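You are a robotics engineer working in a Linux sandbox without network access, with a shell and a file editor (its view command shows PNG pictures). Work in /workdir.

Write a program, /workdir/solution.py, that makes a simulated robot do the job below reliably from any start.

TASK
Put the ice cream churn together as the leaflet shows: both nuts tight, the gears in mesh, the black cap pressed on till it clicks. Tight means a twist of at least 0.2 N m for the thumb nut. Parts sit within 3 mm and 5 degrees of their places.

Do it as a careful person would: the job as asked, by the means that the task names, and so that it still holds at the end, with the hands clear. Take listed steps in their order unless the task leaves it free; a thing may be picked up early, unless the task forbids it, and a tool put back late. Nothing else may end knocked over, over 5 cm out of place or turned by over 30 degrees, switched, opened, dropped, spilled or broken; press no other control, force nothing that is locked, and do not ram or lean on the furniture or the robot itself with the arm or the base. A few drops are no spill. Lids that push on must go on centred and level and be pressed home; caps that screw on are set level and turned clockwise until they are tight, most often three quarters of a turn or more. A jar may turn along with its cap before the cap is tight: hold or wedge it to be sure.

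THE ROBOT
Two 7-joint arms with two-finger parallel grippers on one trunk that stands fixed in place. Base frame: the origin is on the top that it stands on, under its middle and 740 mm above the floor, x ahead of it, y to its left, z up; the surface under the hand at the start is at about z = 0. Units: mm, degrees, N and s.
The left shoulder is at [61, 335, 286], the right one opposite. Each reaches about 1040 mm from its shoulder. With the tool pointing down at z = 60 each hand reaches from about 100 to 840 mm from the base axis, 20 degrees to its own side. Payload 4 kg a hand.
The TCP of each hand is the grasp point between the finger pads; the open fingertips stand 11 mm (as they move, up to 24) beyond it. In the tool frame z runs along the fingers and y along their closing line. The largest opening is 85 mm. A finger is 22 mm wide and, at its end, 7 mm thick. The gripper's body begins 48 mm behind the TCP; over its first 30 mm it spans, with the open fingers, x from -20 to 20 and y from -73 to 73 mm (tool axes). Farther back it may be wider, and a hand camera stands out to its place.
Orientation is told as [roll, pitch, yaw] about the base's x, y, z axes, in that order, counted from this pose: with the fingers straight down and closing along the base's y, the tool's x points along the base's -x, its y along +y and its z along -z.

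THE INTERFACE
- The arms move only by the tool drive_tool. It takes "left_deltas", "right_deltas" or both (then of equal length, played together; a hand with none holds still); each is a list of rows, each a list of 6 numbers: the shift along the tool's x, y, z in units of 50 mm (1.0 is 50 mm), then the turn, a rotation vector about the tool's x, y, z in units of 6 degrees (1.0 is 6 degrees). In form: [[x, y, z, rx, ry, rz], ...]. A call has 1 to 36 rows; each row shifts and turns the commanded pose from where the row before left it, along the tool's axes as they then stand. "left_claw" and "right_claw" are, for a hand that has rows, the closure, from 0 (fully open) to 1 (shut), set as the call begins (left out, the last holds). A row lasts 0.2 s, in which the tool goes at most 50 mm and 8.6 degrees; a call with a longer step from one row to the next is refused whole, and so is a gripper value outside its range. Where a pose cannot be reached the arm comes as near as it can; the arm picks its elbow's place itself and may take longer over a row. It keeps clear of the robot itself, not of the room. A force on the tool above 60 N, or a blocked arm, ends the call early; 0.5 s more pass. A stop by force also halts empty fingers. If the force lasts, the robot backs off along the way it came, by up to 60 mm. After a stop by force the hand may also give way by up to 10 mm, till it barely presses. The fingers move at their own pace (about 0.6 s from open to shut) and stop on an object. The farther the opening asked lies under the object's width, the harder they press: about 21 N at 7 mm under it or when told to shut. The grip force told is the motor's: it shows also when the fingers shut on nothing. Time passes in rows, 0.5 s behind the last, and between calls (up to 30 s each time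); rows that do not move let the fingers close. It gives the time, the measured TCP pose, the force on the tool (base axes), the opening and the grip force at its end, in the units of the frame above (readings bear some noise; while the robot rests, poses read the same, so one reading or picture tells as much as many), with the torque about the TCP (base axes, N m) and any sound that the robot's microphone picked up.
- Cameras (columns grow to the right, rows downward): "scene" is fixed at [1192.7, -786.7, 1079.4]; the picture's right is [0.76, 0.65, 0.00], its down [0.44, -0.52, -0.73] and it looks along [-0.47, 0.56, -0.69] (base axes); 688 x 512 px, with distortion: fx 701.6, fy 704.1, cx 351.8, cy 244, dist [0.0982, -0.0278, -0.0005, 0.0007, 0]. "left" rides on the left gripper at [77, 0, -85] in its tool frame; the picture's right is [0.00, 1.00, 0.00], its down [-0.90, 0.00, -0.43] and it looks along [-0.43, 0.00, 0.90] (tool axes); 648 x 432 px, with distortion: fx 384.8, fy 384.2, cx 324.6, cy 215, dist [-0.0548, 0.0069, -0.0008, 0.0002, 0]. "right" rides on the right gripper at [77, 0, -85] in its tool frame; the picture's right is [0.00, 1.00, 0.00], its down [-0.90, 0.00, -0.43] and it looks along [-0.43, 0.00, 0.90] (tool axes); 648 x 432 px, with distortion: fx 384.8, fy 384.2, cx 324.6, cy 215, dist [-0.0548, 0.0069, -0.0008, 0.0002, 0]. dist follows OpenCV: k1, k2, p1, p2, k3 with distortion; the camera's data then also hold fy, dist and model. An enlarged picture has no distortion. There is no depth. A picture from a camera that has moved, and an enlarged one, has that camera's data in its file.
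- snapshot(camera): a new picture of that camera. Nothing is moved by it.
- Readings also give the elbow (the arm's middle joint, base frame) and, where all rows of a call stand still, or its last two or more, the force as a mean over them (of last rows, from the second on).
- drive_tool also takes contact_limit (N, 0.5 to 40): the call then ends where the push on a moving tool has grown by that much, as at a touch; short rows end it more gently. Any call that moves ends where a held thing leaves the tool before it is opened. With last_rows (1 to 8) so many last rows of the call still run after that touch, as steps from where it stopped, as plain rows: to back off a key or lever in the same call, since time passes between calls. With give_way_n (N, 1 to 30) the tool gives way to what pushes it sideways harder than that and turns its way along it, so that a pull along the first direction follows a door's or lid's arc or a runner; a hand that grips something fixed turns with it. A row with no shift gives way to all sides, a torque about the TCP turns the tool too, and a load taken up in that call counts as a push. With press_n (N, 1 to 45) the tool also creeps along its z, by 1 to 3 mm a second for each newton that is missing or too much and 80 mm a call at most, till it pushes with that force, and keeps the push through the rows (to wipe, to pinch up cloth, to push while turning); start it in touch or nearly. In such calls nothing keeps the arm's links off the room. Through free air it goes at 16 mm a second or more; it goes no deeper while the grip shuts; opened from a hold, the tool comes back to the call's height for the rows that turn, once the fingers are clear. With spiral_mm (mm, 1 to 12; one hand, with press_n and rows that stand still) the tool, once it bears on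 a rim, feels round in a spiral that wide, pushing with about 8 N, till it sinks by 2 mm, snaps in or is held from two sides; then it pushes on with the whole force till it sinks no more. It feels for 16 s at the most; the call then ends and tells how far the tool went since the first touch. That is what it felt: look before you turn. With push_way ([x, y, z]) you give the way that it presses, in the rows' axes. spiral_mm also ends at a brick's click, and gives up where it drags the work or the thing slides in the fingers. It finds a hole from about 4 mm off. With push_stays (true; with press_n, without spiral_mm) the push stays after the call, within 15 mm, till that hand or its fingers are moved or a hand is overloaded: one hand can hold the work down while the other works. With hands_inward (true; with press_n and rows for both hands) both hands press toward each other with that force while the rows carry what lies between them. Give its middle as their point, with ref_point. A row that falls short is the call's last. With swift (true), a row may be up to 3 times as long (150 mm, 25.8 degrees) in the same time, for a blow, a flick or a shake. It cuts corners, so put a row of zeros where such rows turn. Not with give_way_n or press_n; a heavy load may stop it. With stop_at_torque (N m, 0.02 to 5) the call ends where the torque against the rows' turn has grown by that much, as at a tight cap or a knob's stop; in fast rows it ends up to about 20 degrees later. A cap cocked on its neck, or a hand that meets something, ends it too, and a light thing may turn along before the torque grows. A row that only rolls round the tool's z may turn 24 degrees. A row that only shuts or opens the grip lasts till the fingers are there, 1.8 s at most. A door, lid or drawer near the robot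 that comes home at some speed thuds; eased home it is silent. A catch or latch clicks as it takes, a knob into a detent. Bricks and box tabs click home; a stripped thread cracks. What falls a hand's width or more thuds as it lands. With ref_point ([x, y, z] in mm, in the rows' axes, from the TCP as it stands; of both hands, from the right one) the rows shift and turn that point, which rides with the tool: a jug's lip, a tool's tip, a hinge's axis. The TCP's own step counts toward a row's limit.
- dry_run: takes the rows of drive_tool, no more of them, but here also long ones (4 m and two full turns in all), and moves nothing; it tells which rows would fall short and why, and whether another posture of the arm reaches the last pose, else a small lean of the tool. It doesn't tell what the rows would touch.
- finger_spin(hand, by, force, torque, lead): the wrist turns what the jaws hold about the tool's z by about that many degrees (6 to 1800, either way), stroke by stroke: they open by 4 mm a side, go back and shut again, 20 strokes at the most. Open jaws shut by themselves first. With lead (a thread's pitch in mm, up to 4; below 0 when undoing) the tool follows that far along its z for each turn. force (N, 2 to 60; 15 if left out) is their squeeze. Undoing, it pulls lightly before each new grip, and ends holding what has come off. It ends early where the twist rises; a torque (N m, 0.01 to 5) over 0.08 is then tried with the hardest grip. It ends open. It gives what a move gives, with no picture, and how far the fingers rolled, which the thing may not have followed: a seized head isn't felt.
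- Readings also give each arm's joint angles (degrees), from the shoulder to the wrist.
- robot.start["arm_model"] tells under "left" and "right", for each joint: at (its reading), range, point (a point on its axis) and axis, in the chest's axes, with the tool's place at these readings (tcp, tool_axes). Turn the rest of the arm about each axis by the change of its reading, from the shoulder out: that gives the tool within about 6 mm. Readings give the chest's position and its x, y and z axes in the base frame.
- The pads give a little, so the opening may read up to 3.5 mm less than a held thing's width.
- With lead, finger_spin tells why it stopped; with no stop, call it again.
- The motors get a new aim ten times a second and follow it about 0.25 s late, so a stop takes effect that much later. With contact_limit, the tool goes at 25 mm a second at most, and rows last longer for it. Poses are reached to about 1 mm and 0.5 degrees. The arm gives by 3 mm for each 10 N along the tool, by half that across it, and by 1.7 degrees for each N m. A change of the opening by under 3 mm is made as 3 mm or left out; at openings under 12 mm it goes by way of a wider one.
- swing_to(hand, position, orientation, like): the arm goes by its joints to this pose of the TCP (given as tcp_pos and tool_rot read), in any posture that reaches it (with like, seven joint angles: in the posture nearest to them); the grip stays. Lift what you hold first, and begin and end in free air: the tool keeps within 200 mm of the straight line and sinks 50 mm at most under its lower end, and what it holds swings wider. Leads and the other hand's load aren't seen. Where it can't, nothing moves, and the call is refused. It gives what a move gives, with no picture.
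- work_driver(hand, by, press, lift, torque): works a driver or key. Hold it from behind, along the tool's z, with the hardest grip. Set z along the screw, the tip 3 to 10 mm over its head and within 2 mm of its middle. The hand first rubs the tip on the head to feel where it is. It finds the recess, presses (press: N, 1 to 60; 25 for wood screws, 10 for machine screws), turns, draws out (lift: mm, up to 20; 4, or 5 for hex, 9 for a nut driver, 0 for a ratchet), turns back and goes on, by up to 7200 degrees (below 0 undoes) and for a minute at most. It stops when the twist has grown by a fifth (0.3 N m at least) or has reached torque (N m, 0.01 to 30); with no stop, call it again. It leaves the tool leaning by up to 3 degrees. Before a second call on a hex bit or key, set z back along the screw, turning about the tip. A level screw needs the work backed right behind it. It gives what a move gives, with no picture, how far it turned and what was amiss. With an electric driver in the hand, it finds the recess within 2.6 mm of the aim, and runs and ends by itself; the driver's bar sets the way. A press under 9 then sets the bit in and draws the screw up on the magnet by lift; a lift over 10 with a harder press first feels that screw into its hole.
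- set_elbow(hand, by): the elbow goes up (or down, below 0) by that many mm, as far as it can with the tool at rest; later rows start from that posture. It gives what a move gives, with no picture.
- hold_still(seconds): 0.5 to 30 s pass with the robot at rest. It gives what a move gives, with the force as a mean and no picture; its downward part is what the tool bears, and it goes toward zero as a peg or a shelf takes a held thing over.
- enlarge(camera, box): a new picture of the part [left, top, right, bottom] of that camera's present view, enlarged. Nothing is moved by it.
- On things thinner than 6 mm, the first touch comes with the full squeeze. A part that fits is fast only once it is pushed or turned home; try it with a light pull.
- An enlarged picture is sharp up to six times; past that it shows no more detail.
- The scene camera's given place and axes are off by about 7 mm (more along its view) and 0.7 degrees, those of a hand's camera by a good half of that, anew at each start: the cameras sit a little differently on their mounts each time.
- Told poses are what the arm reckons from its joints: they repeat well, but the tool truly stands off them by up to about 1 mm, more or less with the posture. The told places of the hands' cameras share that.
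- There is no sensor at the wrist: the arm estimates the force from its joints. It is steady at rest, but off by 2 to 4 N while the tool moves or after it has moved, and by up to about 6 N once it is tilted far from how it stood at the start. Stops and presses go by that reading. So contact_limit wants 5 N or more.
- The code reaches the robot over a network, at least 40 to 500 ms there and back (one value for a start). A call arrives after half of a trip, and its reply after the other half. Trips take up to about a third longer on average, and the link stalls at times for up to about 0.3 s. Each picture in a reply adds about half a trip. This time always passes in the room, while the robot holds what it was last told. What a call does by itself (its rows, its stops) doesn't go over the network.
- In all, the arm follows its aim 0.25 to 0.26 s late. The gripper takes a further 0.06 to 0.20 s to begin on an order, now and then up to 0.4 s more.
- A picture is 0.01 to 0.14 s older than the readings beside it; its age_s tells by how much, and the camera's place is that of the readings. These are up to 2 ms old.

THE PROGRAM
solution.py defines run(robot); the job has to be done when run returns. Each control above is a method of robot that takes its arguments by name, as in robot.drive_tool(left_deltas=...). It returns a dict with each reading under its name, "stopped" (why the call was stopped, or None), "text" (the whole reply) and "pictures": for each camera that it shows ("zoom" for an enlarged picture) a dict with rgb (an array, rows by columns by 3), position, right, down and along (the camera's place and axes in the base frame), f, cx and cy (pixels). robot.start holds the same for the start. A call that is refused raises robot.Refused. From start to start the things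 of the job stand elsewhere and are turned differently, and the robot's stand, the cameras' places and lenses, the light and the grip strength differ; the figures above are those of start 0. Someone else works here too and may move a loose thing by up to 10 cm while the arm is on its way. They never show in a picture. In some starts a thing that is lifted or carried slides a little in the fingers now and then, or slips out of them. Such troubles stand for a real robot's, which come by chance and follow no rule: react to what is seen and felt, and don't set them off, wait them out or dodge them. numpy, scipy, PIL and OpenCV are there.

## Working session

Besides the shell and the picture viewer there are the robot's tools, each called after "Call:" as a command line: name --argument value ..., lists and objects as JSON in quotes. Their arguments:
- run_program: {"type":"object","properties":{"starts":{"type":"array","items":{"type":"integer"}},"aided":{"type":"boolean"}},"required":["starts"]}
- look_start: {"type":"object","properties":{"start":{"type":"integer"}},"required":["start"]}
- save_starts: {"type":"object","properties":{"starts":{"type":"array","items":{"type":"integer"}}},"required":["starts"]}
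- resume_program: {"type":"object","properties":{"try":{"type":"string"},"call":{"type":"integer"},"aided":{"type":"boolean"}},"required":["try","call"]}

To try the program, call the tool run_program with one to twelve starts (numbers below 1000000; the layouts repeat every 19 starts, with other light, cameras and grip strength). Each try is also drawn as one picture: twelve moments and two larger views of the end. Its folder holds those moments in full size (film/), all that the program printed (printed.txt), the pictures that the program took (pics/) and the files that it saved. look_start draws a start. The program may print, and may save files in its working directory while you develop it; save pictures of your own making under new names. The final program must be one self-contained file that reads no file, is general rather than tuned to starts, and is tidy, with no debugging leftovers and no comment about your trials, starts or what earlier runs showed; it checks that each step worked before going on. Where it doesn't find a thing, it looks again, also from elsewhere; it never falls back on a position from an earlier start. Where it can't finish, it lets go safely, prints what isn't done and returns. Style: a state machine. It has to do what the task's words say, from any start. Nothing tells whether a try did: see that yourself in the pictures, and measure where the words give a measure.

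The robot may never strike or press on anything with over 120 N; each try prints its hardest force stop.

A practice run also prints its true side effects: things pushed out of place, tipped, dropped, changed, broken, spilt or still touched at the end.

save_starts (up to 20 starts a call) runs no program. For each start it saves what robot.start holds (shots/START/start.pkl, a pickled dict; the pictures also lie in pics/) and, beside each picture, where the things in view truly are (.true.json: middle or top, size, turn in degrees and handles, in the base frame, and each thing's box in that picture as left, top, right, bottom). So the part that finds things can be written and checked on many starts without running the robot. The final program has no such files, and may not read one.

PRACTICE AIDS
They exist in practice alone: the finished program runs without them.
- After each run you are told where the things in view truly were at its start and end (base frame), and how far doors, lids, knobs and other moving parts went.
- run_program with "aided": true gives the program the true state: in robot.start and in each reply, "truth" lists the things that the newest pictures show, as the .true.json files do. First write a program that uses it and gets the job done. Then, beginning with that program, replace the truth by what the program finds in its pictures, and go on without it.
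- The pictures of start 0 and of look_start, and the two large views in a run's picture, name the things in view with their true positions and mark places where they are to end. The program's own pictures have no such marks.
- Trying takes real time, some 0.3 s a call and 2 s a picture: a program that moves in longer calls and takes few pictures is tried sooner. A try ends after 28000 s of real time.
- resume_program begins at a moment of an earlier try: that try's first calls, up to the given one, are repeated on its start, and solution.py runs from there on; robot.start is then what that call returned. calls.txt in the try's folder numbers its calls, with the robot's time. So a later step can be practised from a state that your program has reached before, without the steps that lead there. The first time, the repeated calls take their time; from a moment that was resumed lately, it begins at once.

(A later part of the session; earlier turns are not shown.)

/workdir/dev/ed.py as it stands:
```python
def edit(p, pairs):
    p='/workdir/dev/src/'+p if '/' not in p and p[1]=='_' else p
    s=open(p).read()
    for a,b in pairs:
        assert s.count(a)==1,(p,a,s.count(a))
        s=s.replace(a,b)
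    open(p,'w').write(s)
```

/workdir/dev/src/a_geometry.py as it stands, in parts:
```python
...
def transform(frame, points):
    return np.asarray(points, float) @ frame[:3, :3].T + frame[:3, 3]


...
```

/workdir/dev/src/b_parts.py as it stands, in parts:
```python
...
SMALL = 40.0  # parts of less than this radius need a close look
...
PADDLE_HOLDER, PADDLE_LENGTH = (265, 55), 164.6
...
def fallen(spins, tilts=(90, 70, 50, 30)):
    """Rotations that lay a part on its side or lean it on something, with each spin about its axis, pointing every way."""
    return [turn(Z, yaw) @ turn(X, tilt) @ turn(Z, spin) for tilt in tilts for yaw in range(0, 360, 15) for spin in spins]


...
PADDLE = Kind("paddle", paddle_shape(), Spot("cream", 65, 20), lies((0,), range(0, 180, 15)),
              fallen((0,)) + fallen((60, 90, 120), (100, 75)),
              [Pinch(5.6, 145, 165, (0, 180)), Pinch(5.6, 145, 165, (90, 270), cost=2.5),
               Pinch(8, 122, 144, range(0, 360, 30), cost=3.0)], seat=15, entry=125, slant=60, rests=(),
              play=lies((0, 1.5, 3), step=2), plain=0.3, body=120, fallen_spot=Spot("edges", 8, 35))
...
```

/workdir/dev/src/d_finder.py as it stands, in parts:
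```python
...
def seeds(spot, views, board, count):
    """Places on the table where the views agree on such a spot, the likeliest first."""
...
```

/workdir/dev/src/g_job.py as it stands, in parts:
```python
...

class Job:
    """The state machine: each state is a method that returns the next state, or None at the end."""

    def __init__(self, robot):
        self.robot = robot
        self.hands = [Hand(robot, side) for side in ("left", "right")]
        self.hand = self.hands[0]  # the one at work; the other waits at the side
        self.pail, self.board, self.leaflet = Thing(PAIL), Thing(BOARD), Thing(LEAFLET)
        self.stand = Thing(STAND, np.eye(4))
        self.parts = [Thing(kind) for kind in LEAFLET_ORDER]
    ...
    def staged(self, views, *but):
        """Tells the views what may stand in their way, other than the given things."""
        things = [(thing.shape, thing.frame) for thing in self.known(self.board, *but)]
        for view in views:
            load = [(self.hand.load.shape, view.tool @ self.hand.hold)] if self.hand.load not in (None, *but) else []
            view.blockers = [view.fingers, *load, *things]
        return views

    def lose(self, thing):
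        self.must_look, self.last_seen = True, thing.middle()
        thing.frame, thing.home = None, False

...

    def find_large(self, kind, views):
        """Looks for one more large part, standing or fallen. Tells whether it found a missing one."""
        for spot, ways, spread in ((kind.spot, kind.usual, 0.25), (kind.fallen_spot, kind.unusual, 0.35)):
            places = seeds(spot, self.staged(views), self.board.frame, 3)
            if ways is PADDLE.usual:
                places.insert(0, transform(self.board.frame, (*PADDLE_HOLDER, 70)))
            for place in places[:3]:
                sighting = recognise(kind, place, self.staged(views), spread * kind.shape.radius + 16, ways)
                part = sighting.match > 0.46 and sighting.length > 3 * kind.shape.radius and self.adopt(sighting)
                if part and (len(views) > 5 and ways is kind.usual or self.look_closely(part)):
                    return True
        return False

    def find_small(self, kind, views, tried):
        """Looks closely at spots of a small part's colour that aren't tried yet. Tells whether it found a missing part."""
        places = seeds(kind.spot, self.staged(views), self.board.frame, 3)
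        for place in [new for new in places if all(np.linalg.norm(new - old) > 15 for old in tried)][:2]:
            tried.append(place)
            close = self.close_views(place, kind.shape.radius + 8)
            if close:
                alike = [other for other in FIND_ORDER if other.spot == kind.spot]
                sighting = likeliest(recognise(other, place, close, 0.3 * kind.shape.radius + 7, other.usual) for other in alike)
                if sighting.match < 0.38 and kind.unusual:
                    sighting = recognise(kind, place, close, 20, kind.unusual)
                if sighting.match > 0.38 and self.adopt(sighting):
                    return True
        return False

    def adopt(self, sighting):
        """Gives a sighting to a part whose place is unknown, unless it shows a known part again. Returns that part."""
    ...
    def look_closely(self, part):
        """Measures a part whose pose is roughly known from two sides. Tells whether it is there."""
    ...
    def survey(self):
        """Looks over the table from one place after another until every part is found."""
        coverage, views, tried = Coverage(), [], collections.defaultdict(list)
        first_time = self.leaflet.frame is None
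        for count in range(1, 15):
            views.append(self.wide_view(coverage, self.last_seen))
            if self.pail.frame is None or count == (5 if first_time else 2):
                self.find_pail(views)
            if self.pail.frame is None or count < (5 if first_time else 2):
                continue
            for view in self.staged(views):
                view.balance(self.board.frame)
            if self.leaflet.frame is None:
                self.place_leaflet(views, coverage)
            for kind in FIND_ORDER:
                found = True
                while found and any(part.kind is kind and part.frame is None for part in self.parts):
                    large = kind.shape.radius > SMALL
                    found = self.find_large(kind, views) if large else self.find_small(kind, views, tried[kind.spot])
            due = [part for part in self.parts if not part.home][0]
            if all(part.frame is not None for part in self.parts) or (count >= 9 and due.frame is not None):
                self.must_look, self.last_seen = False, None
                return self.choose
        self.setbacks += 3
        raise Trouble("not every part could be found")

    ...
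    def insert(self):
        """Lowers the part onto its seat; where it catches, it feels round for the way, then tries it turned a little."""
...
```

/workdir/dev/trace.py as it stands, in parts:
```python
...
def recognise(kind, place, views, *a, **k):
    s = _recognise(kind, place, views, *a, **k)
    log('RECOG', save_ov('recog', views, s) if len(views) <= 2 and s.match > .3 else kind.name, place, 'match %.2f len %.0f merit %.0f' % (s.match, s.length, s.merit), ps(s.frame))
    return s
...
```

```bash
cd /workdir/dev; sed -n 346,700p src/g_job.py
```

```text
        room = self.room(part)
        strokes = [(*stroke, hand) for hand in self.hands for stroke in room.drags(hand, part)]
        for _, first, last, hand in sorted(strokes, key=lambda stroke: -stroke[0])[:6]:
            self.use(hand)
            if self.way_to(raised(first, STAND_OFF)):
                self.go(raised(first, STAND_OFF))
                hand.set_opening(0)
                if hand.feel_to(raised(first, -12), via=raised(first, 15)):
                    hand.follow([shifted(hand.tool, last[:3, 3] - first[:3, 3])], 4.0, **hand.pushing(-Z, 10.0))
                break
        self.lose(part)
        raise Trouble(f"no hand could take the {part.kind.name} as it lay")

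    # ---- states: taking a part

    def approach(self):
        plan, part = self.plan, self.plan.thing
        self.use(plan.hand)
        self.calibrate()
        hand, before = self.hand, backed(part.frame @ plan.grip, STAND_OFF)
        path = self.way_to(before, plan.opening)
        if path is None:
            raise Blocked(f"no clear way to the {part.kind.name}")
        high = max([0] + [index for index, tool in enumerate(path) if tool[2, 3] > max(before[2, 3], TALLEST_LOOSE + 25)])
        hand.move(path[:high + 1], 46.0, plan.opening)
        hand.raise_elbow()
        if self.setbacks < MOST_SETBACKS / 2:
            self.check_neighbours()
        hand.move([*path[high + 1:], before], 30.0)
        view = hand.look(part.middle(), 2 * part.shape.radius + 30)
        sighting = track(part.kind, part.frame, self.staged([view], part), (2, 2, 0.5), (1, 1, 2), 8)
        if sighting.match < 0.35:
            self.lose(part)
            raise Trouble(f"the {part.kind.name} isn't where it was")
        moved, part.frame, plan.origin = gap(part.frame, sighting.frame), sighting.frame, sighting.frame
        if moved > 6:
            raise Trouble(f"the {part.kind.name} has been moved")
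        return self.grasp

    def grasp(self):
        plan, hand, part = self.plan, self.hand, self.plan.thing
        tool = part.frame @ plan.grip
        if hand.feel_to(tool, via=backed(tool, STAND_OFF - 15)) and gap(hand.tool, tool) > 2.5:
            plan.shun()
            self.lose(part)
            raise Trouble(f"the fingers met something on the way to the {part.kind.name}")
        hand.set_opening(0)
        if not max(plan.width - 5, 0.6) < hand.width < plan.width + 3:
            hand.set_opening(plan.opening)
            self.lose(part)
            raise Trouble(f"the fingers didn't close on the {part.kind.name} as they should")
        hand.load, hand.hold = part, inverse(plan.grip) if gap(hand.tool, tool) < 0.5 else inverse(hand.tool) @ part.frame
        if part.kind is NUT and plan.final and level_gap(part.frame, plan.goal) < 3:
            return self.tighten
        hand.move([raised(hand.tool, plan.lift())], 12.0)
        return self.carry

    def measure_hold(self):
        hand = self.hand
        kind = hand.load.kind
        view = hand.look(transform(hand.tool @ hand.hold, kind.shape.middle), 2 * kind.shape.radius + 24)
        sighting = track_held(kind, hand.hold, self.staged([view], hand.load)[0])
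        if sighting.match > 0.3:
            hand.hold = inverse(view.tool) @ sighting.frame
        return sighting.match > 0.3

    def choose_rest(self):
        """Chooses where to set down a part that has swung round between the pads."""
        plan, hand, room, grip = self.plan, self.hand, self.room(), inverse(self.hand.hold)
        spots = room.free_spots([hand], plan.thing.shape.radius)
        goals, costs = room.rests(hand, plan.thing, grip, plan.width, spots)
        found = room.best_goal(hand, plan.thing.kind, grip, plan.width, goals, costs, final=False)
        if found:
            plan.goal, plan.final, plan.hold = found[1], False, hand.hold

    def carry(self):
        plan, hand = self.plan, self.hand
        self.measure_hold()
        if plan.thing.kind.has_toppled(plan.origin) and twist_between(hand.hold, plan.hold) > 12:
            self.choose_rest()
        self.go(plan.hover() @ inverse(hand.hold))
        return self.align if plan.final else self.set_down

    def set_down(self):
        """Sets the part down, to take it anew."""
        plan, hand, part = self.plan, self.hand, self.plan.thing
        self.measure_hold()
        tool = plan.goal @ inverse(hand.hold)
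        hand.feel_to(raised(tool, -2), via=raised(tool, 15))
        self.release()
        self.regrasps += 1
        self.look_closely(part)
        return self.choose

    def release(self):
        """Lets go of the part and draws the hand back."""
        hand, part = self.hand, self.hand.load
        part.frame, hand.load = hand.tool @ hand.hold, None
        hand.set_opening(min(self.plan.width + 9, FULL_OPENING))
        hand.move([backed(hand.tool, 32)], 15.0)

    # ---- states: putting a part in

    def guides(self, kind):
        """What to measure before a part goes in."""
        pail = Guide(self.pail, (0, 0, 100), 230, (3, 3, 0.5), (0.1, 0.1, 1.5), (0, -3, 3))
        canister = Guide(self.part(CANISTER), (0, 0, 115), 130, (2, 2, 1), (0.2, 0.2, 0.1), (0,))
        leaning = Guide(self.part(PADDLE), (0, 0, PADDLE_LENGTH - 15), 60, (3, 3, 0.5), (2, 2, 5), (0,))
        paddle = Guide(self.part(PADDLE), (0, 0, PADDLE_LENGTH - 8), 36, (1.5, 1.5, 0.5), (0.2, 0.2, 8), (0, 15, -15, 30, -30, 45))
        bridge = Guide(self.part(BRIDGE), (0, 15, 10), 200, (2, 2, 1), (0.2, 0.2, 1.5), (0,))
        gear = Guide(self.part(GEAR), (0, 0, 10), 50, (1.5, 1.5, 0.7), (0.5, 0.5, 5), (0, 10, -10))
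        return {CANISTER: [pail], BLOCK: [pail], PADDLE: [canister], LID: [canister, leaning], BRIDGE: [pail, paddle],
                NUT: [pail], GEAR: [paddle], CRANK: [bridge, gear], CAP: [bridge]}[kind]

    def outlooks(self, guides):
        """Two poses of the tool near the present one from which the camera sees the guides past the load."""
        hand, tools = self.hand, self.room().nearby(self.hand)
        lengths = np.zeros((len(tools), len(guides)))
        for (row, tool), (column, guide) in itertools.product(enumerate(tools), enumerate(guides)):
            camera, thing = hand.camera(tool), guide.thing
            camera.blockers = [(finger_shape(round(hand.width)), tool), (hand.load.shape, tool @ hand.hold),
                               *((other.shape, other.frame) for other in self.known(self.board, thing))]
            index = thing.shape.contour(transform(inverse(thing.frame), camera.eye))
            index = index[np.linalg.norm(thing.shape.points[index] - guide.point, axis=1) < guide.span / 2]
            points = transform(thing.frame, thing.shape.points[index[::1 + len(index) // 120]])
            seen = camera.inside(camera.project(points), 8) & ~camera.blocked(points, [(thing.shape, thing.frame)])
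            lengths[row, column] = seen.mean() / np.linalg.norm(points.mean(0) - camera.eye)
        scores = (lengths / (lengths.max(0) + 1e-9)).min(1) - np.array([gap(tool, hand.tool) for tool in tools]) / 350
        first = tools[scores.argmax()]
        return tools[np.argmax(scores + [min(level_gap(tool, first), 50) / 50 for tool in tools])], first

    def align(self):
        """Measures the held part and what takes it with one camera, so that the camera's errors cancel."""
        plan, hand, kind = self.plan, self.hand, self.plan.thing.kind
        above, guides = hand.tool, self.guides(kind)
        views = [[] for _ in guides]
        for tool in self.outlooks(guides):
            hand.move([above, tool], 20.0)
            for guide, seen in zip(guides, views):
                seen.append(hand.look(transform(guide.thing.frame, guide.point), guide.span))
        hand.move([above], 20.0)
        if not self.measure_hold():
            raise Trouble(f"the {kind.name} can't be made out in the fingers")
        for (thing, _, _, shift, swivel, spins), seen in zip(guides, views):
            sighting = track(thing.kind, thing.frame, self.staged(seen, thing), shift, swivel, 7, spins)
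            if sighting.match < 0.3:
                self.must_look, self.last_seen = True, self.pail.middle()
                raise Trouble(f"the {thing.kind.name} isn't where it was")
            if thing is self.pail:
                self.place_pail(levelled(sighting.frame))
            else:
                thing.frame = sighting.frame
        plan.goal = self.nearest_seat(plan.thing, plan.goal)
        cramped = self.room().hand_gap(hand, plan.goal @ inverse(hand.hold), hand.width + 3) < 0.3
        askew = kind is NUT and (np.linalg.norm(hand.hold[:2, 3]) > 2.5 or angle_between(hand.hold[:3, 2], -Z) > 4)
        if cramped or askew:
            raise Trouble(f"the {kind.name} can't be put in as it is held")
        return self.insert

    def height_left(self):
        return (self.hand.tool @ self.hand.hold)[2, 3] - self.plan.goal[2, 3]

    def thread_on_paddle(self):
        """Brings the held part's hole over the top of the paddle's shaft, which may lean, and a little way down it."""
        hand, top = self.hand, transform(self.part(PADDLE).frame, (0, 0, PADDLE_LENGTH))
        tool = pose(top, self.plan.goal[:3, :3]) @ inverse(hand.hold)
        hand.move([raised(tool, 8)], 8.0)
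        if hand.feel_to(raised(tool, -14 if hand.load.kind is LID else -6)):
            hand.press(-Z, 5.0, 3.0)

    def has_slid(self):
        """Measures the hold anew and tells whether the part has moved in the fingers."""
        hand, before = self.hand, self.hand.hold
        self.measure_hold()
        if gap(hand.hold, before) < 1.5 and twist_between(hand.hold, before) < 2:
            hand.hold = before
        return hand.hold is not before

    def insert(self):
        """Lowers the part onto its seat; where it catches, it feels round for the way, then tries it turned a little."""
        plan, hand, kind = self.plan, self.hand, self.plan.thing.kind
        hand.sounds.clear()
        if kind in (LID, BRIDGE):
            self.thread_on_paddle()
            height = max(self.height_left() - 4, 0)
        else:
            height = kind.entry - kind.seat + 6
            hand.move([raised(plan.goal, height) @ inverse(hand.hold)], 8.0)
        for twist in (0, 1, -1, 2, -2)[:5 if kind.wiggle else 2]:
            seated = spun(plan.goal, twist * kind.wiggle) @ inverse(hand.hold)
            hand.feel_to(raised(seated, -2), via=raised(seated, height))
            if self.height_left() > kind.slack and (twist or not self.has_slid()):
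                hand.press(-Z, min(kind.push, 10), 3.0)
            if self.height_left() < kind.slack:
                break
            hand.move([raised(hand.tool, 3)], 5.0)
            height = self.height_left()
        else:
            raise Trouble(f"the {kind.name} stays {self.height_left():.0f} mm above its seat")
        if level_gap(hand.tool @ hand.hold, plan.goal) > 4.5 or (kind is NUT and self.height_left() < 3):
            raise Trouble(f"the {kind.name} has gone down beside its seat")
        return {NUT: self.tighten, LID: self.press_home, CAP: self.press_home}.get(kind, self.let_go)

    def press_home(self):
        self.hand.press(-Z, self.plan.thing.kind.push)
        return self.let_go

    def tighten(self):
        """Spins the nut down its stud till the twist rises. After every two turns the hand is centred on it anew."""
        plan, hand = self.plan, self.hand
        height, hand.load = self.height_left(), None
        for _ in range(7):
            plan.thing.frame = raised(plan.goal, height)
            stopped = hand.call("finger_spin", hand=hand.side, by=720, force=15, torque=NUT_TORQUE, lead=NUT_PITCH)["stopped"]
            if stopped:
                break
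            height = max(height - 2 * NUT_PITCH, 0)
            hand.move([tool_at(plan.goal[:3, 3] + (height + hand.hold[2, 3]) * Z, attitude(hand.tool) * (0, 0, 0, 1))], 5.0)
        if "torque asked for" not in str(stopped):
            raise Trouble(f"the thumb nut doesn't get tight: {stopped}")
        hand.move([backed(hand.tool, 32)], 15.0)
        return self.verify

    def let_go(self):
        self.release()
        clicked = any(word in sound for sound in self.hand.sounds for word in ("click", "snap"))
        return self.snap_cap if self.plan.thing.kind is CAP and not clicked else self.verify

    def snap_cap(self):
        """Presses the cap down with the shut fingertips till it clicks."""
        hand, cap, clear = self.hand, self.plan.thing, self.hand.tool
        hand.set_opening(0)
        hand.move([pose(transform(cap.frame, (0, 0, 22)) + fingertip(0) * Z, clear[:3, :3])], 8.0)
        hand.press(-Z, 38.0)
        hand.move([clear], 8.0)
        cap.frame = self.plan.goal
        return self.verify

    def sight_on_seat(self, views):
        """The part just put in, as it sits on its seat or a little over it."""
        kind, seat = self.plan.thing.kind, upright(self.plan.goal[:3, 3], yaw_of(self.plan.thing.frame))
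        return likeliest(track(kind, seat @ pose(rise * Z, rotation), views, (1, 1, 1.5), (0.3, 0.3, 4))
                         for rise in (0, 3, 6) for rotation in kind.play)

    def is_seated(self, sighting):
        kind, frame, seat = sighting.kind, sighting.frame, self.plan.goal
        return (sighting.match > kind.plain and gap(frame, seat) < 3 and tilt_of(frame) < 5
                and (kind is not BRIDGE or twist_between(frame, seat) < 2.5))

    def verify(self):
        """Looks at the part just put in, and from two other sides if it doesn't seem home."""
        hand, part = self.hand, self.plan.thing
        opening = min(2 * part.shape.radius + 20, FULL_OPENING)
        if self.room().hand_gap(hand, hand.tool, opening) > 5:
            hand.set_opening(opening)
        sighting = self.sight_on_seat(self.staged([hand.look(part.middle(), 2 * part.shape.radius + 30)], part))
        if not self.is_seated(sighting):
            close = self.close_views(part.middle(), part.shape.radius + 10, part)
            sighting = self.sight_on_seat(close) if close else sighting
            if close and sighting.match < part.kind.plain:
                sighting = recognise(part.kind, part.middle(), close, 14, part.kind.usual, self.plan.goal[2, 3] + np.arange(0, 25, 6))
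        part.frame = sighting.frame
        if sighting.match < part.kind.plain:
            self.lose(part)
        if not self.is_seated(sighting):
            raise Trouble(f"the {part.kind.name} isn't home")
        if part.kind is LID:
            paddle = self.part(PADDLE)
            paddle.frame = upright((*part.frame[:2, 3], paddle.frame[2, 3]), yaw_of(paddle.frame))
        part.home, self.setbacks, self.regrasps = True, 0, 0
        for hand in self.hands:
            hand.shunned.clear()
        return self.choose

    # ---- states: setbacks and endings

    def mind_slip(self):
        """Notes that the part has left the fingers. If it was over its seat, it may have fallen into place."""
        hand, part = self.hand, self.hand.load
        part.frame, hand.load = hand.tool @ hand.hold, None
        if self.plan.final and level_gap(part.frame, self.plan.goal) < 10:
            part.frame = self.plan.goal
            return self.inspect_seat
        self.lose(part)
        return self.recover

    def inspect_seat(self):
        self.back_off()
        return self.verify

    def back_off(self):
        """Takes the hand out of wherever it has got stuck."""
        hand = self.hand
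        if not hand.load:
            hand.move([backed(hand.tool, STAND_OFF if hand.tool[2, 3] < 240 else 1)], 10.0)
        elif level_gap(hand.tool @ hand.hold, self.plan.goal) < 15:
            hand.move([raised(hand.tool, max((self.plan.hover() - hand.tool @ hand.hold)[2, 3], 1))], 10.0)

    def recover(self):
        """With empty fingers it plans anew. With a part it tries once more, then puts the part back."""
        self.back_off()
        if not self.hand.load:
            return self.choose
        self.plan.failures += 1
        if self.plan.failures > 3:
            return self.unload
        stuck = self.must_look or self.plan.failures > 1
        return self.put_back if stuck and level_gap(self.plan.origin, self.pail.frame) > 100 else self.carry

    def put_back(self):
        """Takes the held part back to where it lay."""
        self.plan.shun()
        self.plan.goal, self.plan.final = self.plan.origin, False
        return self.carry

    def unload(self):
        """Lowers the held part, as it hangs, till it touches: over an open place if there is a way to one."""
        hand, part = self.hand, self.hand.load
        for spot in self.room().free_spots([hand], part.shape.radius):
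            with contextlib.suppress(Blocked):
                self.go(shifted(hand.tool, (spot - transform(hand.tool @ hand.hold, part.shape.middle)) * (1, 1, 0)))
                break
        hand.feel_to(raised(hand.tool, -transform(hand.tool, hand.cargo())[:, 2].min() - 5))
        self.release()
        self.lose(part)
        return self.choose

    def give_up(self):
        """Sets down what is held and takes the hand clear."""
        self.back_off()
        if self.hand.load:
            self.unload()
        return self.finish

    def finish(self):
        self.park()


def run(robot):
    Job(robot).run()
```

```bash
cd /workdir/dev; cat src/d_finder.py; cat trace.py harness.py
```

```text
# ---------------------------------------------------------------- finding things in pictures

TABLE_MIDDLE, TABLE_HALF = np.array([550.0, 0.0]), np.array([450.0, 690.0])


def off_board(board, points):
    """How far points lie beyond the board's edge, seen from above."""
    beyond = np.abs(transform(inverse(board), points)[..., :2] - BOARD_MIDDLE) - BOARD_HALF
    return np.linalg.norm(np.maximum(beyond, 0), axis=-1)


def seeds(spot, views, board, count):
    """Places on the table where the views agree on such a spot, the likeliest first."""
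    tint, height, radius = spot
    pitch = max(radius / 3, 3.0)
    places = grid((TABLE_HALF[0], pitch), (TABLE_HALF[1], pitch), (0, 1)) + (*TABLE_MIDDLE, height + BOARD_TOP)
    evidence, weight = np.zeros(len(places)), np.zeros(len(places))
    for view in views:
        size = (int(1.7 * radius * view.focal / (1.1 * view.eye[2] - height)) // 2 * 2 + 1,) * 2
        free, pixels = view.unblocked().astype(np.float32), view.project(places)
        seen = view.inside(pixels)
        columns, rows = pixels[seen].round().astype(int).T
        tinted = free * view.tint(tint)
        around = cv2.blur(tinted, (4 * size[0] + 1,) * 2) / (cv2.blur(free, (4 * size[0] + 1,) * 2) + 0.1)
        evidence[seen] += (cv2.blur(tinted, size) * (1 - around))[rows, columns]
        weight[seen] += cv2.blur(free, size)[rows, columns]
    scores = evidence / (weight + 0.5)
    if board is not None:
        scores *= 0.4 + 0.6 * np.exp(-(off_board(board, places) / 90) ** 2)
    return peaks(places[scores > 0.08], scores[scores > 0.08], count, 2 * radius)


def best_views(views, place, radius, count=3):
    """The views that show the most of a ball round a place."""
    ball = place + grid((radius, radius / 2), (radius, radius / 2), (0, 1)) * 0.8
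    shares = [np.mean(view.inside(view.project(ball)) & ~view.blocked(ball)) / np.linalg.norm(view.eye - place)
              for view in views]
    return [views[index] for index in np.argsort(shares)[::-1][:count] if shares[index] > 0.3 * max(shares)]


def darkness(frame, inner, outer, view):
    """How much darker an opening looks than the rim round it, if it faces the camera."""
    if angle_between(-frame[:3, 2], view.eye - frame[:3, 3]) > 70:
        return 0.0
    bore, rim = (view.brightness(transform(frame, np.pad(np.vstack([circle(r, 40) for r in radii]), ((0, 0), (0, 1)))))
                 for radii in (np.linspace(0, inner, 5)[1:4], np.linspace(inner, outer, 6)[2:5]))
    return float(np.clip(0.8 - bore / (rim + 1), -0.4, 0.4))


class Sighting:
    """A kind at a pose, and how well the views bear it out."""

    def __init__(self, kind, frame, views, tolerance=0.25):
        self.kind, self.frame = kind, frame
        self.match, self.length = agreement(kind.shape, frame, views, tolerance)
        self.merit = self.length * (1 - 0.6 * (1 - self.match) / max(self.match, 0.05))
        if kind.mouth:
            place, inner, outer = kind.mouth
            self.merit += 10.7 * outer * sum(darkness(frame @ place, inner, outer, view) for view in views)


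def likeliest(sightings):
    return max(sightings, key=lambda sighting: sighting.merit)


def reach_for(shape, place, views):
    """The coarsest miss, in mm, from which a fit still finds its way."""
    return max(min(shape.radius / 14, 5.0), 2 * np.median([np.linalg.norm(place - view.eye) / view.focal for view in views]))


def recognise(kind, place, views, spread, lies, levels=(0, BOARD_TOP, 21)):
    """The best sighting of a kind that lies in one of the given ways within spread of a place."""
    shape = kind.shape
    views = best_views(views, place, shape.radius) or views[:1]
    reach = reach_for(shape, place, views)
    offsets = np.vstack([grid((spread, reach), (spread, reach), (0, 1)) + (0, 0, level) for level in levels])
    guesses = []
    for rotation in lies:
        frame = pose((*(place - rotation @ shape.middle)[:2], -(shape.vertices @ rotation[2]).min()), rotation)
        scores, length = scan(shape, frame, views, offsets, reach)
        guesses.append((scores.max() * length ** 0.3, shifted(frame, offsets[scores.argmax()])))
    sightings = []
    for _, frame in sorted(guesses, key=lambda guess: -guess[0])[:3 + len(lies) // 25]:
        frame = fit(shape, frame, views, reach * np.array([1.3, 1, 0.7, 0.5, 0.3]), (10, 10, 4), (8, 8, 10))
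        sightings.append(Sighting(kind, frame, views))
    best = likeliest(sightings)
    twins = [fit(shape, twin, views, reach * np.array([1, 0.5, 0.3]), (3, 3, 3), (5, 5, 5)) for twin in kind.twins_of(best.frame)]
    return likeliest([best, *(Sighting(kind, frame, views) for frame in twins)])


def track(kind, frame, views, shift, swivel, spread=0.0, spins=(0,)):
    """A thing's pose anew, near the one known. shift and swivel tell how far the fit may stray;
    it also starts from the best place within spread, for each of the spins."""
    reach = reach_for(kind.shape, transform(frame, kind.shape.middle), views)
    starts = [frame]
    offsets = grid((spread, reach / 2), (spread, reach / 2), (0, 1))
    for start in (spun(frame, spin) for spin in spins if spread):
        starts.append(shifted(start, offsets[scan(kind.shape, start, views, offsets, reach)[0].argmax()]))
    reaches = np.geomspace(min(reach * 1.3, 3.0), 0.4, 5)
    return likeliest(Sighting(kind, fit(kind.shape, start, views, reaches, shift, swivel), views, 0.35) for start in starts)


def track_held(kind, hold, view):
    """The pose of a part in the fingers. It can slide along the pads, pivot between them and roll if it is round."""
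    shape, axes, pinched = kind.shape, view.tool[:3, :3], transform(view.tool, (0, 0, 12))

    def turned(pivot, roll):
        frame = view.tool @ hold
        return pose(pinched, turn(axes[:, 1], pivot) @ turn(frame[:3, 2], roll)) @ shifted(frame, -pinched)

    def settled(frame):
        frame = fit(shape, frame, [view], (2, 1.5, 1, 0.7, 0.5, 0.4), (1.5, 0.5, 0.7), (0.7, 2, 3), axes=axes)
        return Sighting(kind, frame, [view], 0.35)

    def best_of(frames):
        best = likeliest(settled(frame) for frame in frames)
        return likeliest([best, settled(best.frame)])

    rolls = (0, -4, 4, -8, 8, -14, 14, -20, 20) if kind in (BLOCK, CRANK) else (0,)
    best = best_of(turned(0, roll) for roll in rolls)
    if best.match > 0.52:
        return best
    offsets, guesses = grid((9, 1), (1, 1), (9, 1.5)) @ axes.T, []
    for pivot, roll in itertools.product(range(-92, 93, 4) if kind.body else range(-40, 41, 4), rolls[:1] + rolls[3:]):
        frame = turned(pivot, roll)
        if (transform(frame, shape.middle) - pinched) @ axes[:, 2] > -15:
            scores, length = scan(shape, frame, [view], offsets, 1.2)
            guesses.append((scores.max() * length ** 0.5, shifted(frame, offsets[scores.argmax()])))
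    slid = best_of(frame for _, frame in sorted(guesses, key=lambda guess: -guess[0])[:8])
    return slid if slid.match > best.match + 0.05 and slid.length > max(0.6 * best.length, shape.radius) else best


def is_gone(thing, view):
    """Whether a wide view plainly shows that a thing is no longer where it was."""
    outline = view.silhouette(thing.shape, thing.frame)
    visible = outline & view.unblocked()
    if not view.inside(view.project(thing.middle()), 25) or visible.sum() < 0.6 * outline.sum():
        return False
    if thing.shape.radius < SMALL:
        return view.tint("dark" if thing.kind is CAP else thing.kind.spot.tint)[visible].mean() < 0.1 and (
            agreement(thing.shape, thing.frame, [view], 1.5)[0] < 0.4)
    return track(thing.kind, thing.frame, [view], (2, 2, 1), (1, 1, 2), 7).match < 0.3


def find_board(pail, views):
    """The pail looks the same from both sides; the board's edges tell which way round its frame is."""
    return max((pail, spun(pail, 180)), key=lambda frame: agreement(BOARD.shape, frame, views, 2.0)[0])


def find_leaflet(board, views):
    """The leaflet stands behind the board. It is sought where its face covers paper and no wood; its edges decide."""
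    face = transform(LEAFLET_FACE, grid((205, 20.5), (0, 1), (145, 29)) + (0, 0, 152))
    offsets = (grid((240, 8), (100, 8), (0, 1)) + (0, 290, -BOARD_TOP)) @ board[:3, :3].T + board[:3, 3]
    worths = [(view.tint("paper") * ~view.silhouette(BOARD.shape, board) - 2 * view.tint("wood")) * view.unblocked() for view in views]
    guesses = []
    for yaw in yaw_of(board) + np.arange(-24, 25, 4):
        places = offsets[:, None] + face @ turn(Z, yaw).T
        scores = np.zeros(len(offsets))
        for view, worth in zip(views, worths):
            pixels = view.project(places)
            columns, rows = np.moveaxis(np.clip(pixels, 0, view.size - 1).astype(int), -1, 0)
            scores += (worth[rows, columns] * view.inside(pixels)).sum(1)
        guesses.append((scores.max(), upright(offsets[scores.argmax()], yaw)))
    frames = [frame for _, frame in sorted(guesses, key=lambda guess: -guess[0])[:4]]
    for steps, reaches in ((grid((16, 16), (0, 1), (0, 1)), (12, 8, 4, 2)), (grid((9, 9), (9, 9), (0, 1)), (5, 3, 2))):
        fits = [fit(LEAFLET.shape, frame @ pose(step), views, reaches, (10, 10, 0.1), (0.1, 0.1, 3))
                for frame, step in itertools.product(frames, steps)]
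        best = likeliest(Sighting(LEAFLET, frame, views, 1.5) for frame in fits)
        frames = [best.frame]
    return best


# ---- DEV: tracing, overlays, checkpoints
DEV = json.load(open('/workdir/dev/dev.json'))
os.makedirs('ov', exist_ok=True)
OVN = [0]
def save_ov(tag, views, sighting):
    ims = []
    for v in views[:3]:
        im = overlay(None, v, [(sighting.kind.shape, sighting.frame)])
        ims.append(cv2.resize(im, (648, 432), interpolation=cv2.INTER_AREA))
    OVN[0] += 1
    name = '%03d_%d_%s_%s' % (OVN[0], SPY.n, tag, sighting.kind.name.replace(' ', ''))
    if ims: cv2.imwrite('ov_' + name + '.jpg', np.hstack(ims), [cv2.IMWRITE_JPEG_QUALITY, 85])
    return name
def diff(a, b):
    return 'd=%s r=%s' % (b[:3, 3] - a[:3, 3], turn_vector(b[:3, :3] @ a[:3, :3].T))
_track, _recognise, _track_held, _is_gone = track, recognise, track_held, is_gone
QUIET = [False]
def track(kind, frame, views, *a, **k):
    s = _track(kind, frame, views, *a, **k)
    if not QUIET[0]: log('TRACK', save_ov('track', views, s), 'match %.2f len %.0f' % (s.match, s.length), ps(s.frame), diff(frame, s.frame))
    return s
def is_gone(thing, view):
    QUIET[0] = True; r = _is_gone(thing, view); QUIET[0] = False
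    if r: log('GONE', save_ov('gone', [view], Sighting(thing.kind, thing.frame, [view])))
    return r
def recognise(kind, place, views, *a, **k):
    s = _recognise(kind, place, views, *a, **k)
    log('RECOG', save_ov('recog', views, s) if len(views) <= 2 and s.match > .3 else kind.name, place, 'match %.2f len %.0f merit %.0f' % (s.match, s.length, s.merit), ps(s.frame))
    return s
def track_held(kind, hold, view):
    s = _track_held(kind, hold, view); h = inverse(view.tool) @ s.frame
    log('HELD', save_ov('held', [view], s), 'match %.2f len %.0f' % (s.match, s.length), 'tool axes', diff(hold, h), 'hold', h[:3, 3])
    return s
CK = {}
def snapshot_state(job, name):
    idx = lambda t: None if t is None else job.parts.index(t)
    p = job.plan
    return dict(state=name, n=SPY.n, things=[(t.frame, t.home) for t in [job.pail, job.board, job.leaflet] + job.parts], hand=job.hands.index(job.hand),
        hands=[dict(correction=h.correction, calibrated=h.calibrated, width=h.width, tool=h.tool, hold=h.hold, load=idx(h.load)) for h in job.hands],
        plan=p and dict(vars(p), hand=job.hands.index(p.hand), thing=idx(p.thing)), last_seen=job.last_seen, must_look=job.must_look)
def restore_state(job, c):
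    for t, (f, home) in zip([job.pail, job.board, job.leaflet] + job.parts, c['things']): t.frame, t.home = f, home
    job.hand = job.hands[c['hand']]; job.last_seen = c['last_seen']; job.must_look = c.get('must_look', c['last_seen'] is not None)
    for h, d in zip(job.hands, c['hands']):
        vars(h).update(d); h.load = None if d['load'] is None else job.parts[d['load']]
    if c['plan']:
        job.plan = Plan.__new__(Plan); job.plan.hold = inverse(c['plan']['grip']); vars(job.plan).update(c['plan'], hand=job.hands[c['plan']['hand']], thing=job.parts[c['plan']['thing']])
STATES = [n for n in 'get_ready survey choose approach grasp carry set_down align insert tighten press_home let_go snap_cap drag verify recover inspect_seat finish give_up put_back unload'.split() if hasattr(Job, n)]
DROPPED = set()
def forced_drop(job):
    p, h = job.plan, job.hand
    i = job.parts.index(p.thing)
    if i in DROPPED or not p.final or p.thing.kind.name not in DEV.get('drop', {}): return
    DROPPED.add(i)
    rnd = np.random.default_rng([i, DEV.get('seed', 0), int(abs(job.board.frame[0, 3]) * 100)])
    most, tilt, share = DEV['drop'][p.thing.kind.name]
    if rnd.random() > share: return
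    rise, a, t = rnd.uniform(0, most), rnd.uniform(0, 360), rnd.uniform(0.3, 1) * tilt
    goal = pose(h.tool[:3, 3] + rise * Z, turn(heading(a), t) @ h.tool[:3, :3])
    if not np.isfinite(h.strain(goal)): goal = raised(h.tool, 1)
    log('DROP', p.thing.kind.name, 'rise %.0f tilt %.0f' % (rise, t))
    h.move([raised(h.tool, goal[2, 3] - h.tool[2, 3] + .1), goal], 20.)
    load, h.load = h.load, None
    h.set_opening(min(p.width + 15, 85)); h.drive([h.tool] * 3); h.load = load
    raise Slipped('forced drop')
def wrap_state(name):
    f = getattr(Job, name)
    def g(self):
        if name == 'get_ready' and DEV.get('resume'):
            C = pickle.load(open(DEV['resume'] + '/ckpt.pkl', 'rb')); c = C[DEV['call']]
            restore_state(self, c); SPY.n = c['n']; log('RESUMED', c['state'])
            return getattr(self, DEV.get('state') or c['state'])
        CK[SPY.n] = snapshot_state(self, name); pickle.dump(CK, open('ckpt.pkl', 'wb'))
        p = self.plan
        log('STATE', name, *(['plan', p.hand.side, p.thing.kind.name, 'final' if p.final else 'REST', 'from', ps(p.thing.frame), 'lean %.0f' % angle_between((p.thing.frame @ p.grip)[:3, 2], -Z), 'grip', p.grip[:3, 3], 'goal', ps(p.goal)] if name == 'approach' else [p.thing.kind.name] if p else []))
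        if name == 'choose' and sum(t.home for t in self.parts) >= DEV.get('stop_after', 99): return None
        if name == 'choose':
            for t in self.parts:
                if t.kind.name in DEV.get('skip', ()) and t.frame is not None and not t.home: t.home = True
            if self.setbacks > DEV.get('max_setbacks', 99):
                t = [t for t in self.parts if not t.home][0]
                if t.kind in (NUT, BLOCK, GEAR) and t.frame is not None and DEV.get('go_on'): log('DEV SKIP', t.kind.name); t.home = True; self.setbacks = self.regrasps = 0
                else: log('DEV STOP'); return None
        if self.setbacks > DEV.get('max_setbacks', 99) + 2 or SPY.t > DEV.get('max_time', 1e9): log('DEV STOP'); return None
        if name == 'choose' and SPY.truth and p and self.setbacks:
            log('TRUTH', [(t['name'], t['centre'], t['yaw'], t['tilt']) for t in SPY.truth if NAMES.get(t['name']) is p.thing.kind])
        try:
            if name == 'carry': forced_drop(self)
            return f(self)
        except (Trouble, self.robot.Refused) as e:
            log('TROUBLE', name, e); raise
        except Exception:
            import traceback; log('CRASH', traceback.format_exc()); print('CRASH', traceback.format_exc()[-400:]); return None
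    g.__name__ = name; setattr(Job, name, g)
for _n in STATES: wrap_state(_n)
def run(robot):
    global SPY
    if DEV.get('resume') and 'arm_model' not in robot.start:
        robot.start['arm_model'] = pickle.load(open('/workdir/shots/0/start.pkl', 'rb'))['arm_model']
    SPY = Spy(robot)
    Job(SPY).run()
    log('END')


# ================================================================ DEV ONLY
import os, pickle, time, json
np.set_printoptions(suppress=True, precision=2, linewidth=200)
LOGF = open('log.txt', 'w', buffering=1)
class Spy:
    def __init__(s, robot):
        s.r = robot; s.start = robot.start; s.Refused = robot.Refused; s.n = 0; s.t = robot.start['time_s']; s.t0 = time.time(); s.truth = robot.start.get('truth')
    def __getattr__(s, name):
        f = getattr(s.r, name)
        def g(**k):
            try: r = f(**k)
            except s.r.Refused as e:
                s.n += 1; log('REFUSED', name, e); raise
            s.n += 1
            s.t = r.get('time_s', s.t)
            if 'truth' in r: s.truth = r['truth']
            if name not in ('snapshot', 'enlarge'):
                side = k.get('hand') or ('left' if 'left_deltas' in k else 'right')
                o = {a: (len(b) if a.endswith('deltas') else (round(b, 2) if isinstance(b, float) else b)) for a, b in k.items()}
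                skip = ('left_', 'right_', 'chest', 'time_s', 'text', 'pictures', 'truth', 'stopped')
                ex = {a: b for a, b in r.items() if not a.startswith(skip) and 'joints allow' not in a}
                log('   ', name, o, *[r.get(side + '_' + q) for q in ('tcp_pos', 'tool_rot', 'wrist_force', 'width')], 'j', (r.get(side + '_joint angles') or [])[5:], r['stopped'] or '', ex or '')
            return r
        return g
SPY = None
def log(*a):
    print(f'[{SPY.n} {SPY.t:.0f}s r{time.time() - SPY.t0:.0f} c{time.process_time():.0f}]' if SPY else '', *a, file=LOGF)
def ps(f):
    if f is None: return 'None'
    return '(%.1f %.1f %.1f yaw %.1f tilt %.1f)' % (*f[:3, 3], yaw_of(f), tilt_of(f))
NAMES = {'steel canister': CANISTER, 'freezer block': BLOCK, 'churn paddle': PADDLE, 'white canister lid': LID, 'red bridge': BRIDGE, 'small gear': GEAR,
         'crank gear': CRANK, 'thumb nut': NUT, 'pin cap': CAP, 'churn pail': PAIL, 'ice cream churn leaflet': LEAFLET}
def truth_things(truth):
    out = []
    for t in truth:
        k = NAMES.get(t['name'])
        if k is None: continue
        R = turn(Z, t['yaw']) @ turn(X, t['tilt'])
        f = pose(np.array(t['centre']) - R @ k.shape.middle, R)
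        if k is LEAFLET: f = upright((*t['centre'][:2], 0), t['yaw'])
        out.append(Thing(k, f))
        if k is PAIL: out.append(Thing(BOARD, f))
    return out
def overlay(name, view, items, scale=1):
    im = cv2.resize(view.rgb[:, :, ::-1], None, fx=scale, fy=scale, interpolation=cv2.INTER_CUBIC)
    im = (255 * (im / 255.) ** 0.8).astype(np.uint8)
    for sh, fr in items:
        if fr is None: continue
        idx = view.edges(sh, fr)
        if len(idx[0]) == 0: continue
        for q in view.trace(sh, fr, *idx)[1]:
            cv2.circle(im, (int((q[0] + .5) * scale * 16 - 8), int((q[1] + .5) * scale * 16 - 8)), 14, (255, 0, 255), -1, cv2.LINE_AA, 4)
    if name: cv2.imwrite(name + '.jpg', im)
    return im
```

```bash
cd /workdir/dev; cp -r src src_v7; python3 - <<'EOF'
from ed import edit
edit('g_job.py',[
('''    def find_large(self, kind, views):
        """Looks for one more large part, standing or fallen. Tells whether it found a missing one."""
        for spot, ways, spread in ((kind.spot, kind.usual, 0.25), (kind.fallen_spot, kind.unusual, 0.35)):
            places = seeds(spot, self.staged(views), self.board.frame, 3)
            if ways is PADDLE.usual:
                places.insert(0, transform(self.board.frame, (*PADDLE_HOLDER, 70)))
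            for place in places[:3]:
                sighting = recognise(kind, place, self.staged(views), spread * kind.shape.radius + 16, ways)
                part = sighting.match > 0.46 and sighting.length > 3 * kind.shape.radius and self.adopt(sighting)
                if part and (len(views) > 5 and ways is kind.usual or self.look_closely(part)):
                    return True
        return False
''','''    def find_large(self, kind, views, tried):
        """Looks for one more large part, standing or fallen, at places not tried yet. Tells whether it found a missing one."""
        for spot, ways, spread, plain in ((kind.spot, kind.usual, 0.25, 0.46), (kind.fallen_spot, kind.unusual, 0.35, 0.38)):
            places = seeds(spot, self.staged(views), self.board.frame, 4)
            if ways is PADDLE.usual:
                places.insert(0, transform(self.board.frame, (*PADDLE_HOLDER, 70)))
            for place in untried(places, tried[spot], 25)[:3]:
                sighting = recognise(kind, place, self.staged(views), spread * kind.shape.radius + 16, ways)
                part = sighting.match > plain and sighting.length > 3 * kind.shape.radius and self.adopt(sighting)
                if part and (len(views) > 5 and ways is kind.usual or self.look_closely(part)):
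                    return True
                if part:
                    part.frame = None
                    tried[spot].append(place)
        return False
'''),
('''        for place in [new for new in places if all(np.linalg.norm(new - old) > 15 for old in tried)][:2]:
            tried.append(place)
''','''        for place in untried(places, tried[kind.spot], 15)[:2]:
            tried[kind.spot].append(place)
'''),
('''                part.frame = sighting.frame
                return True
        self.lose(part)
        return False
''','''                part.frame = sighting.frame
                return True
        return False
'''),
('''                    large = kind.shape.radius > SMALL
                    found = self.find_large(kind, views) if large else self.find_small(kind, views, tried[kind.spot])
''','''                    found = (self.find_large if kind.shape.radius > SMALL else self.find_small)(kind, views, tried)
'''),
('''        self.regrasps += 1
        self.look_closely(part)
''','''        self.regrasps += 1
        if not self.look_closely(part):
            self.lose(part)
'''),
('''class Job:
''','''def untried(places, tried, apart):
    return [new for new in places if all(np.linalg.norm(new - old) > apart for old in tried)]


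class Job:
'''),
])
EOF
grep -n "look_closely" src/*.py; grep -n "spot" src/b_parts.py; cat src/e_hand.py
```

```text
src/g_job.py:214:                if part and (len(views) > 5 and ways is kind.usual or self.look_closely(part)):
src/g_job.py:258:    def look_closely(self, part):
src/g_job.py:442:        if not self.look_closely(part):
240:    def __init__(self, name, shape, spot=None, usual=(), unusual=(), pinches=(), seat=0, entry=0, slant=30, rests=(0,),
241:                 push=8.0, wiggle=0.0, slack=2.0, play=lies((0,)), plain=0.42, twins=(), body=0, fallen_spot=None, mouth=None):
243:        self.spot, self.fallen_spot = spot, fallen_spot or spot
279:                body=115, fallen_spot=Spot("grey", 42, 45), mouth=(end_for_end(115), 38.8, 42))
282:             seat=10, entry=125, slant=45, wiggle=1.5, body=83, fallen_spot=Spot("blue", 22, 36))
287:              play=lies((0, 1.5, 3), step=2), plain=0.3, body=120, fallen_spot=Spot("edges", 8, 35))


# ---------------------------------------------------------------- arms

UPPER_ARM, FOREARM, WRIST = 420.8, 314.3, 309.5
PLAIN_POSTURE = [0, 20, 0, 85, 0, 80, 0]
NO_CARGO = np.zeros((0, 3))


class Trouble(Exception):
    """A step didn't go as planned."""


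class Blocked(Trouble):
    """An arm can't get where it is to go."""


class Slipped(Trouble):
    """The held part has left the fingers."""


def attitude(tool):
    """A tool's lean from straight down, as a rotation vector, and its yaw."""
    lean = turn_onto(-Z, tool[:3, 2])
    return np.append(turn_vector(lean), yaw_of(lean.T @ tool[:3, :3] @ DOWN))


def tool_at(position, lean_and_yaw):
    lean = lean_and_yaw[:3]
    return pose(position, turn(lean, np.linalg.norm(lean)) @ turn(Z, lean_and_yaw[3]) @ DOWN)


class Hand:
    """One arm with its gripper and camera."""

    def __init__(self, robot, side):
        self.robot, self.side, self.sign = robot, side, 1 if side == "left" else -1
        self.shoulder = np.add(robot.start["chest position"], robot.start["arm_model"][side]["point"][1])
        self.correction, self.calibrated = np.eye(4), False
        self.load = None  # the thing in the fingers
        self.hold = None  # its pose in the tool frame
        self.shunned = []  # poses of the tool that have given trouble
        self.sounds = []
        self._read(robot.start)
        self.tool = self.told

    def _read(self, reply):
        def reading(name):
            return np.array(reply[f"{self.side}_{name}"], float)

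        self.reply = reply
        rotation = Rotation.from_euler("xyz", reading("tool_rot"), degrees=True).as_matrix()
        self.told = pose(reading("tcp_pos"), rotation @ DOWN)
        self.width, self.force, self.elbow = float(reading("width")), reading("wrist_force"), reading("elbow")
        self.joints = reading("joint angles")
        self.roll = -self.sign * self.joints[6]

    def call(self, control, **arguments):
        """Runs a control of the robot that leaves the tool at a place known only from the readings."""
        self._read(getattr(self.robot, control)(**arguments))
        self.tool = self.told
        self.sounds.append(str(self.reply.get("heard", "")))
        return self.reply

    def cargo(self):
        """Points on the load, in the tool frame."""
        return transform(self.hold, self.load.shape.sparse) if self.load else NO_CARGO

    def posture(self, tools):
        """With the elbow up: the wrist's distance from the shoulder, its bend and roll, and the elbow's place."""
        axes = tools[..., :3, :3]
        reach = tools[..., :3, 3] - WRIST * axes[..., 2] - self.shoulder
        span = np.linalg.norm(reach, axis=-1, keepdims=True)
        along = np.minimum((span ** 2 + UPPER_ARM ** 2 - FOREARM ** 2) / (2 * span), UPPER_ARM)
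        up = Z - reach * reach[..., 2:] / span ** 2
        elbow = reach / span * along + up / np.linalg.norm(up, axis=-1, keepdims=True) * np.sqrt(UPPER_ARM ** 2 - along ** 2)
        x, y, z = np.moveaxis(np.einsum("...ij,...i->...j", axes, reach - elbow), -1, 0)
        return span[..., 0], np.degrees(np.arctan2(np.hypot(x, y), z)), np.degrees(np.arctan2(y, x)), elbow + self.shoulder

    def strain(self, tools):
        """A cost that grows toward the arm's limits and is infinite past them. Shunned poses cost more."""
        span, bend, roll, _ = self.posture(tools)
        across = -self.sign * tools[..., 1, 3]
        to_other_arm = np.linalg.norm(tools[..., :2, 3] - WRIST * tools[..., :2, 2] - self.shoulder[:2] * (1, -1), axis=-1)
        nearness = np.array([(span - 660) / 62, (360 - span) / 80, (bend - 92) / 19, (35 - bend) / 20,
                             (np.abs(roll) - 120) / 40, (across - 100) / 200, (280 - to_other_arm) / 90])
        costs = (np.maximum(nearness, 0) ** 2).sum(0)
        for tool in self.shunned:
            alike = np.einsum("...ij,ij->...", tools[..., :3, :3], tool[:3, :3]) > 1 + 2 * np.cos(np.radians(40))
            costs = costs + 5 * (alike & (np.linalg.norm(tools[..., :3, 3] - tool[:3, 3], axis=-1) < 25))
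        return np.where(nearness.max(0) > 1, np.inf, costs)

    def drive(self, poses, opening=None, **options):
        """Goes through the poses, one a row. Returns why it was stopped, if it was."""
        if opening is not None:
            options[f"{self.side}_claw"] = float(np.clip(1 - opening / FULL_OPENING, 0, 1))
        for first in range(0, len(poses), 36):
            chunk = poses[first:first + 36]
            steps = [inverse(a) @ b for a, b in zip([self.tool, *chunk], chunk)]
            rows = [np.concatenate([step[:3, 3] / 50, turn_vector(step[:3, :3]) / 6]).tolist() for step in steps]
            stopped = self.call("drive_tool", **{f"{self.side}_deltas": rows}, **options)["stopped"]
            if self.load and (self.width < 0.6 or "left the tool" in str(stopped)):
                raise Slipped(f"the {self.load.kind.name} slipped out of the fingers")
            if stopped:
                return stopped
            if any("out of reach" in key for key in self.reply) and gap(self.told, chunk[-1]) + twist_between(self.told, chunk[-1]) > 5:
                self.shunned.append(poses[-1])
                raise Blocked(f"the {self.side} arm can't reach")
            if gap(self.told, chunk[-1]) < 3 and twist_between(self.told, chunk[-1]) < 1.5 and "press_n" not in options:
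                self.tool = chunk[-1]
        return None

    def follow(self, path, pace=40.0, opening=None, **options):
        """Follows straight lines through the poses, easing in and out, at no more than pace mm a row."""
        path = [self.tool, *path]
        rows = np.cumsum([0] + [max(gap(a, b) / pace, twist_between(a, b) / 7.5, 1e-6) for a, b in zip(path, path[1:])])
        count = int(np.ceil(rows[-1])) + (2 if rows[-1] > 1 else 0)
        speeds = np.minimum(np.minimum(np.arange(count), np.arange(count)[::-1]) / 3 + 0.34, 1)
        places = np.interp(np.cumsum(speeds) / speeds.sum() * rows[-1], rows, np.arange(len(path)))
        poses = [blend(path[min(int(t), len(path) - 2)], path[min(int(t), len(path) - 2) + 1], t - min(int(t), len(path) - 2))
                 for t in places]
        return self.drive(poses + [path[-1]], opening, **options)

    def move(self, path, pace=40.0, opening=None):
        """A move through free air."""
        stopped = self.follow(path, pace, opening)
        if stopped:
            self.shunned.append(path[-1])
            raise Blocked(f"the {self.side} arm was stopped: {stopped}")

    def feel_to(self, goal, via=None, limit=6.0):
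        """A slow move that ends at a touch. Tells whether it touched."""
        return bool(self.follow([goal] if via is None else [via, goal], 5.0, contact_limit=limit))

    def pushing(self, way, force):
        """The options of a move that pushes along a way given in base axes."""
        return {"press_n": force, "push_way": (way @ self.tool[:3, :3]).tolist()}

    def press(self, way, force, search=None):
        """Pushes at one place; with search, it first feels that many mm round for a hole."""
        self.drive([self.tool] * 5, **self.pushing(way, force), **({"spiral_mm": search} if search else {}))

    def set_opening(self, opening):
        self.drive([self.tool], opening)

    def raise_elbow(self):
        sag = self.posture(self.told)[3][2] - self.elbow[2]
        if sag > 12:
            tool = self.tool
            self.call("set_elbow", hand=self.side, by=float(sag + 10))
            self.tool = tool if gap(tool, self.told) < 3 else self.told

    def is_wound(self):
        """Whether the joints stand so far round that the arm may meet their ends."""
        return np.abs(self.joints[[0, 2, 4]]).max() > 110 or self.joints[5] < 0

    def unwind(self):
        """Swings the arm into its plain posture; the tool has to be high in free air."""
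        self.call("swing_to", hand=self.side, position=self.tool[:3, 3].tolist(),
                  orientation=[0.0, 0.0, float(attitude(self.tool)[3])], like=PLAIN_POSTURE)

    def camera(self, tool):
        """The hand's camera as it would stand at a pose of the tool."""
        return Camera(tool @ CAMERA_MOUNT @ self.correction)

    def look(self, target=None, span=None):
        """A picture: the whole view, or enlarged so that it shows span mm round the target."""
        if target is None:
            picture = self.robot.snapshot(camera=self.side)["pictures"][self.side]
        else:
            camera = self.camera(self.tool)
            half = np.clip(camera.focal * span / 2 / np.linalg.norm(target - camera.eye), 34, 216) * np.array([1.5, 1])
            middle = np.clip(camera.project(target), half, camera.size - half)
            box = [int(round(n)) for n in (*(middle - half), *(middle + half))]
            picture = self.robot.enlarge(camera=self.side, box=box)["pictures"]["zoom"]
        view = View(picture, self.correction, self.width)
        self.tool = view.tool
        return view

    def calibrate(self):
        """Finds how the camera truly sits from the pads that it sees. Returns how well they then match."""
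        self.correction = np.eye(4)
        self.set_opening(FULL_OPENING)
        sights = [(pad_shape(self.width), self.look(transform(self.tool, (0, y, -4)), 50)) for y in (46, -46)]
        self.set_opening(34)
        self.drive([self.tool] * 2)
        sights.append((pad_shape(self.width), self.look(transform(self.tool, (0, 0, 5)), 50)))
        for _, view in sights:
            view.place(CAMERA_MOUNT)
            view.blockers = []
        offsets = grid((9, 1), (9, 1), (12, 1.5)) @ CAMERA_MOUNT[:3, :3].T
        scores = sum(scan(shape, np.eye(4), [view], offsets, 0.8)[0] for shape, view in sights)
        results = []
        for offset in peaks(offsets, scores, 3, 2.5):
            frame = fit_together(sights, pose(offset), (1.5, 1, 0.7, 0.5, 0.4, 0.3), (4, 4, 4), (0.5, 0.5, 0.5))
            results.append((np.mean([agreement(shape, frame, [view], 0.12)[0] for shape, view in sights]), frame))
        match, frame = max(results, key=lambda result: result[0])
        self.correction = inverse(CAMERA_MOUNT) @ inverse(frame) @ CAMERA_MOUNT
        return match
```

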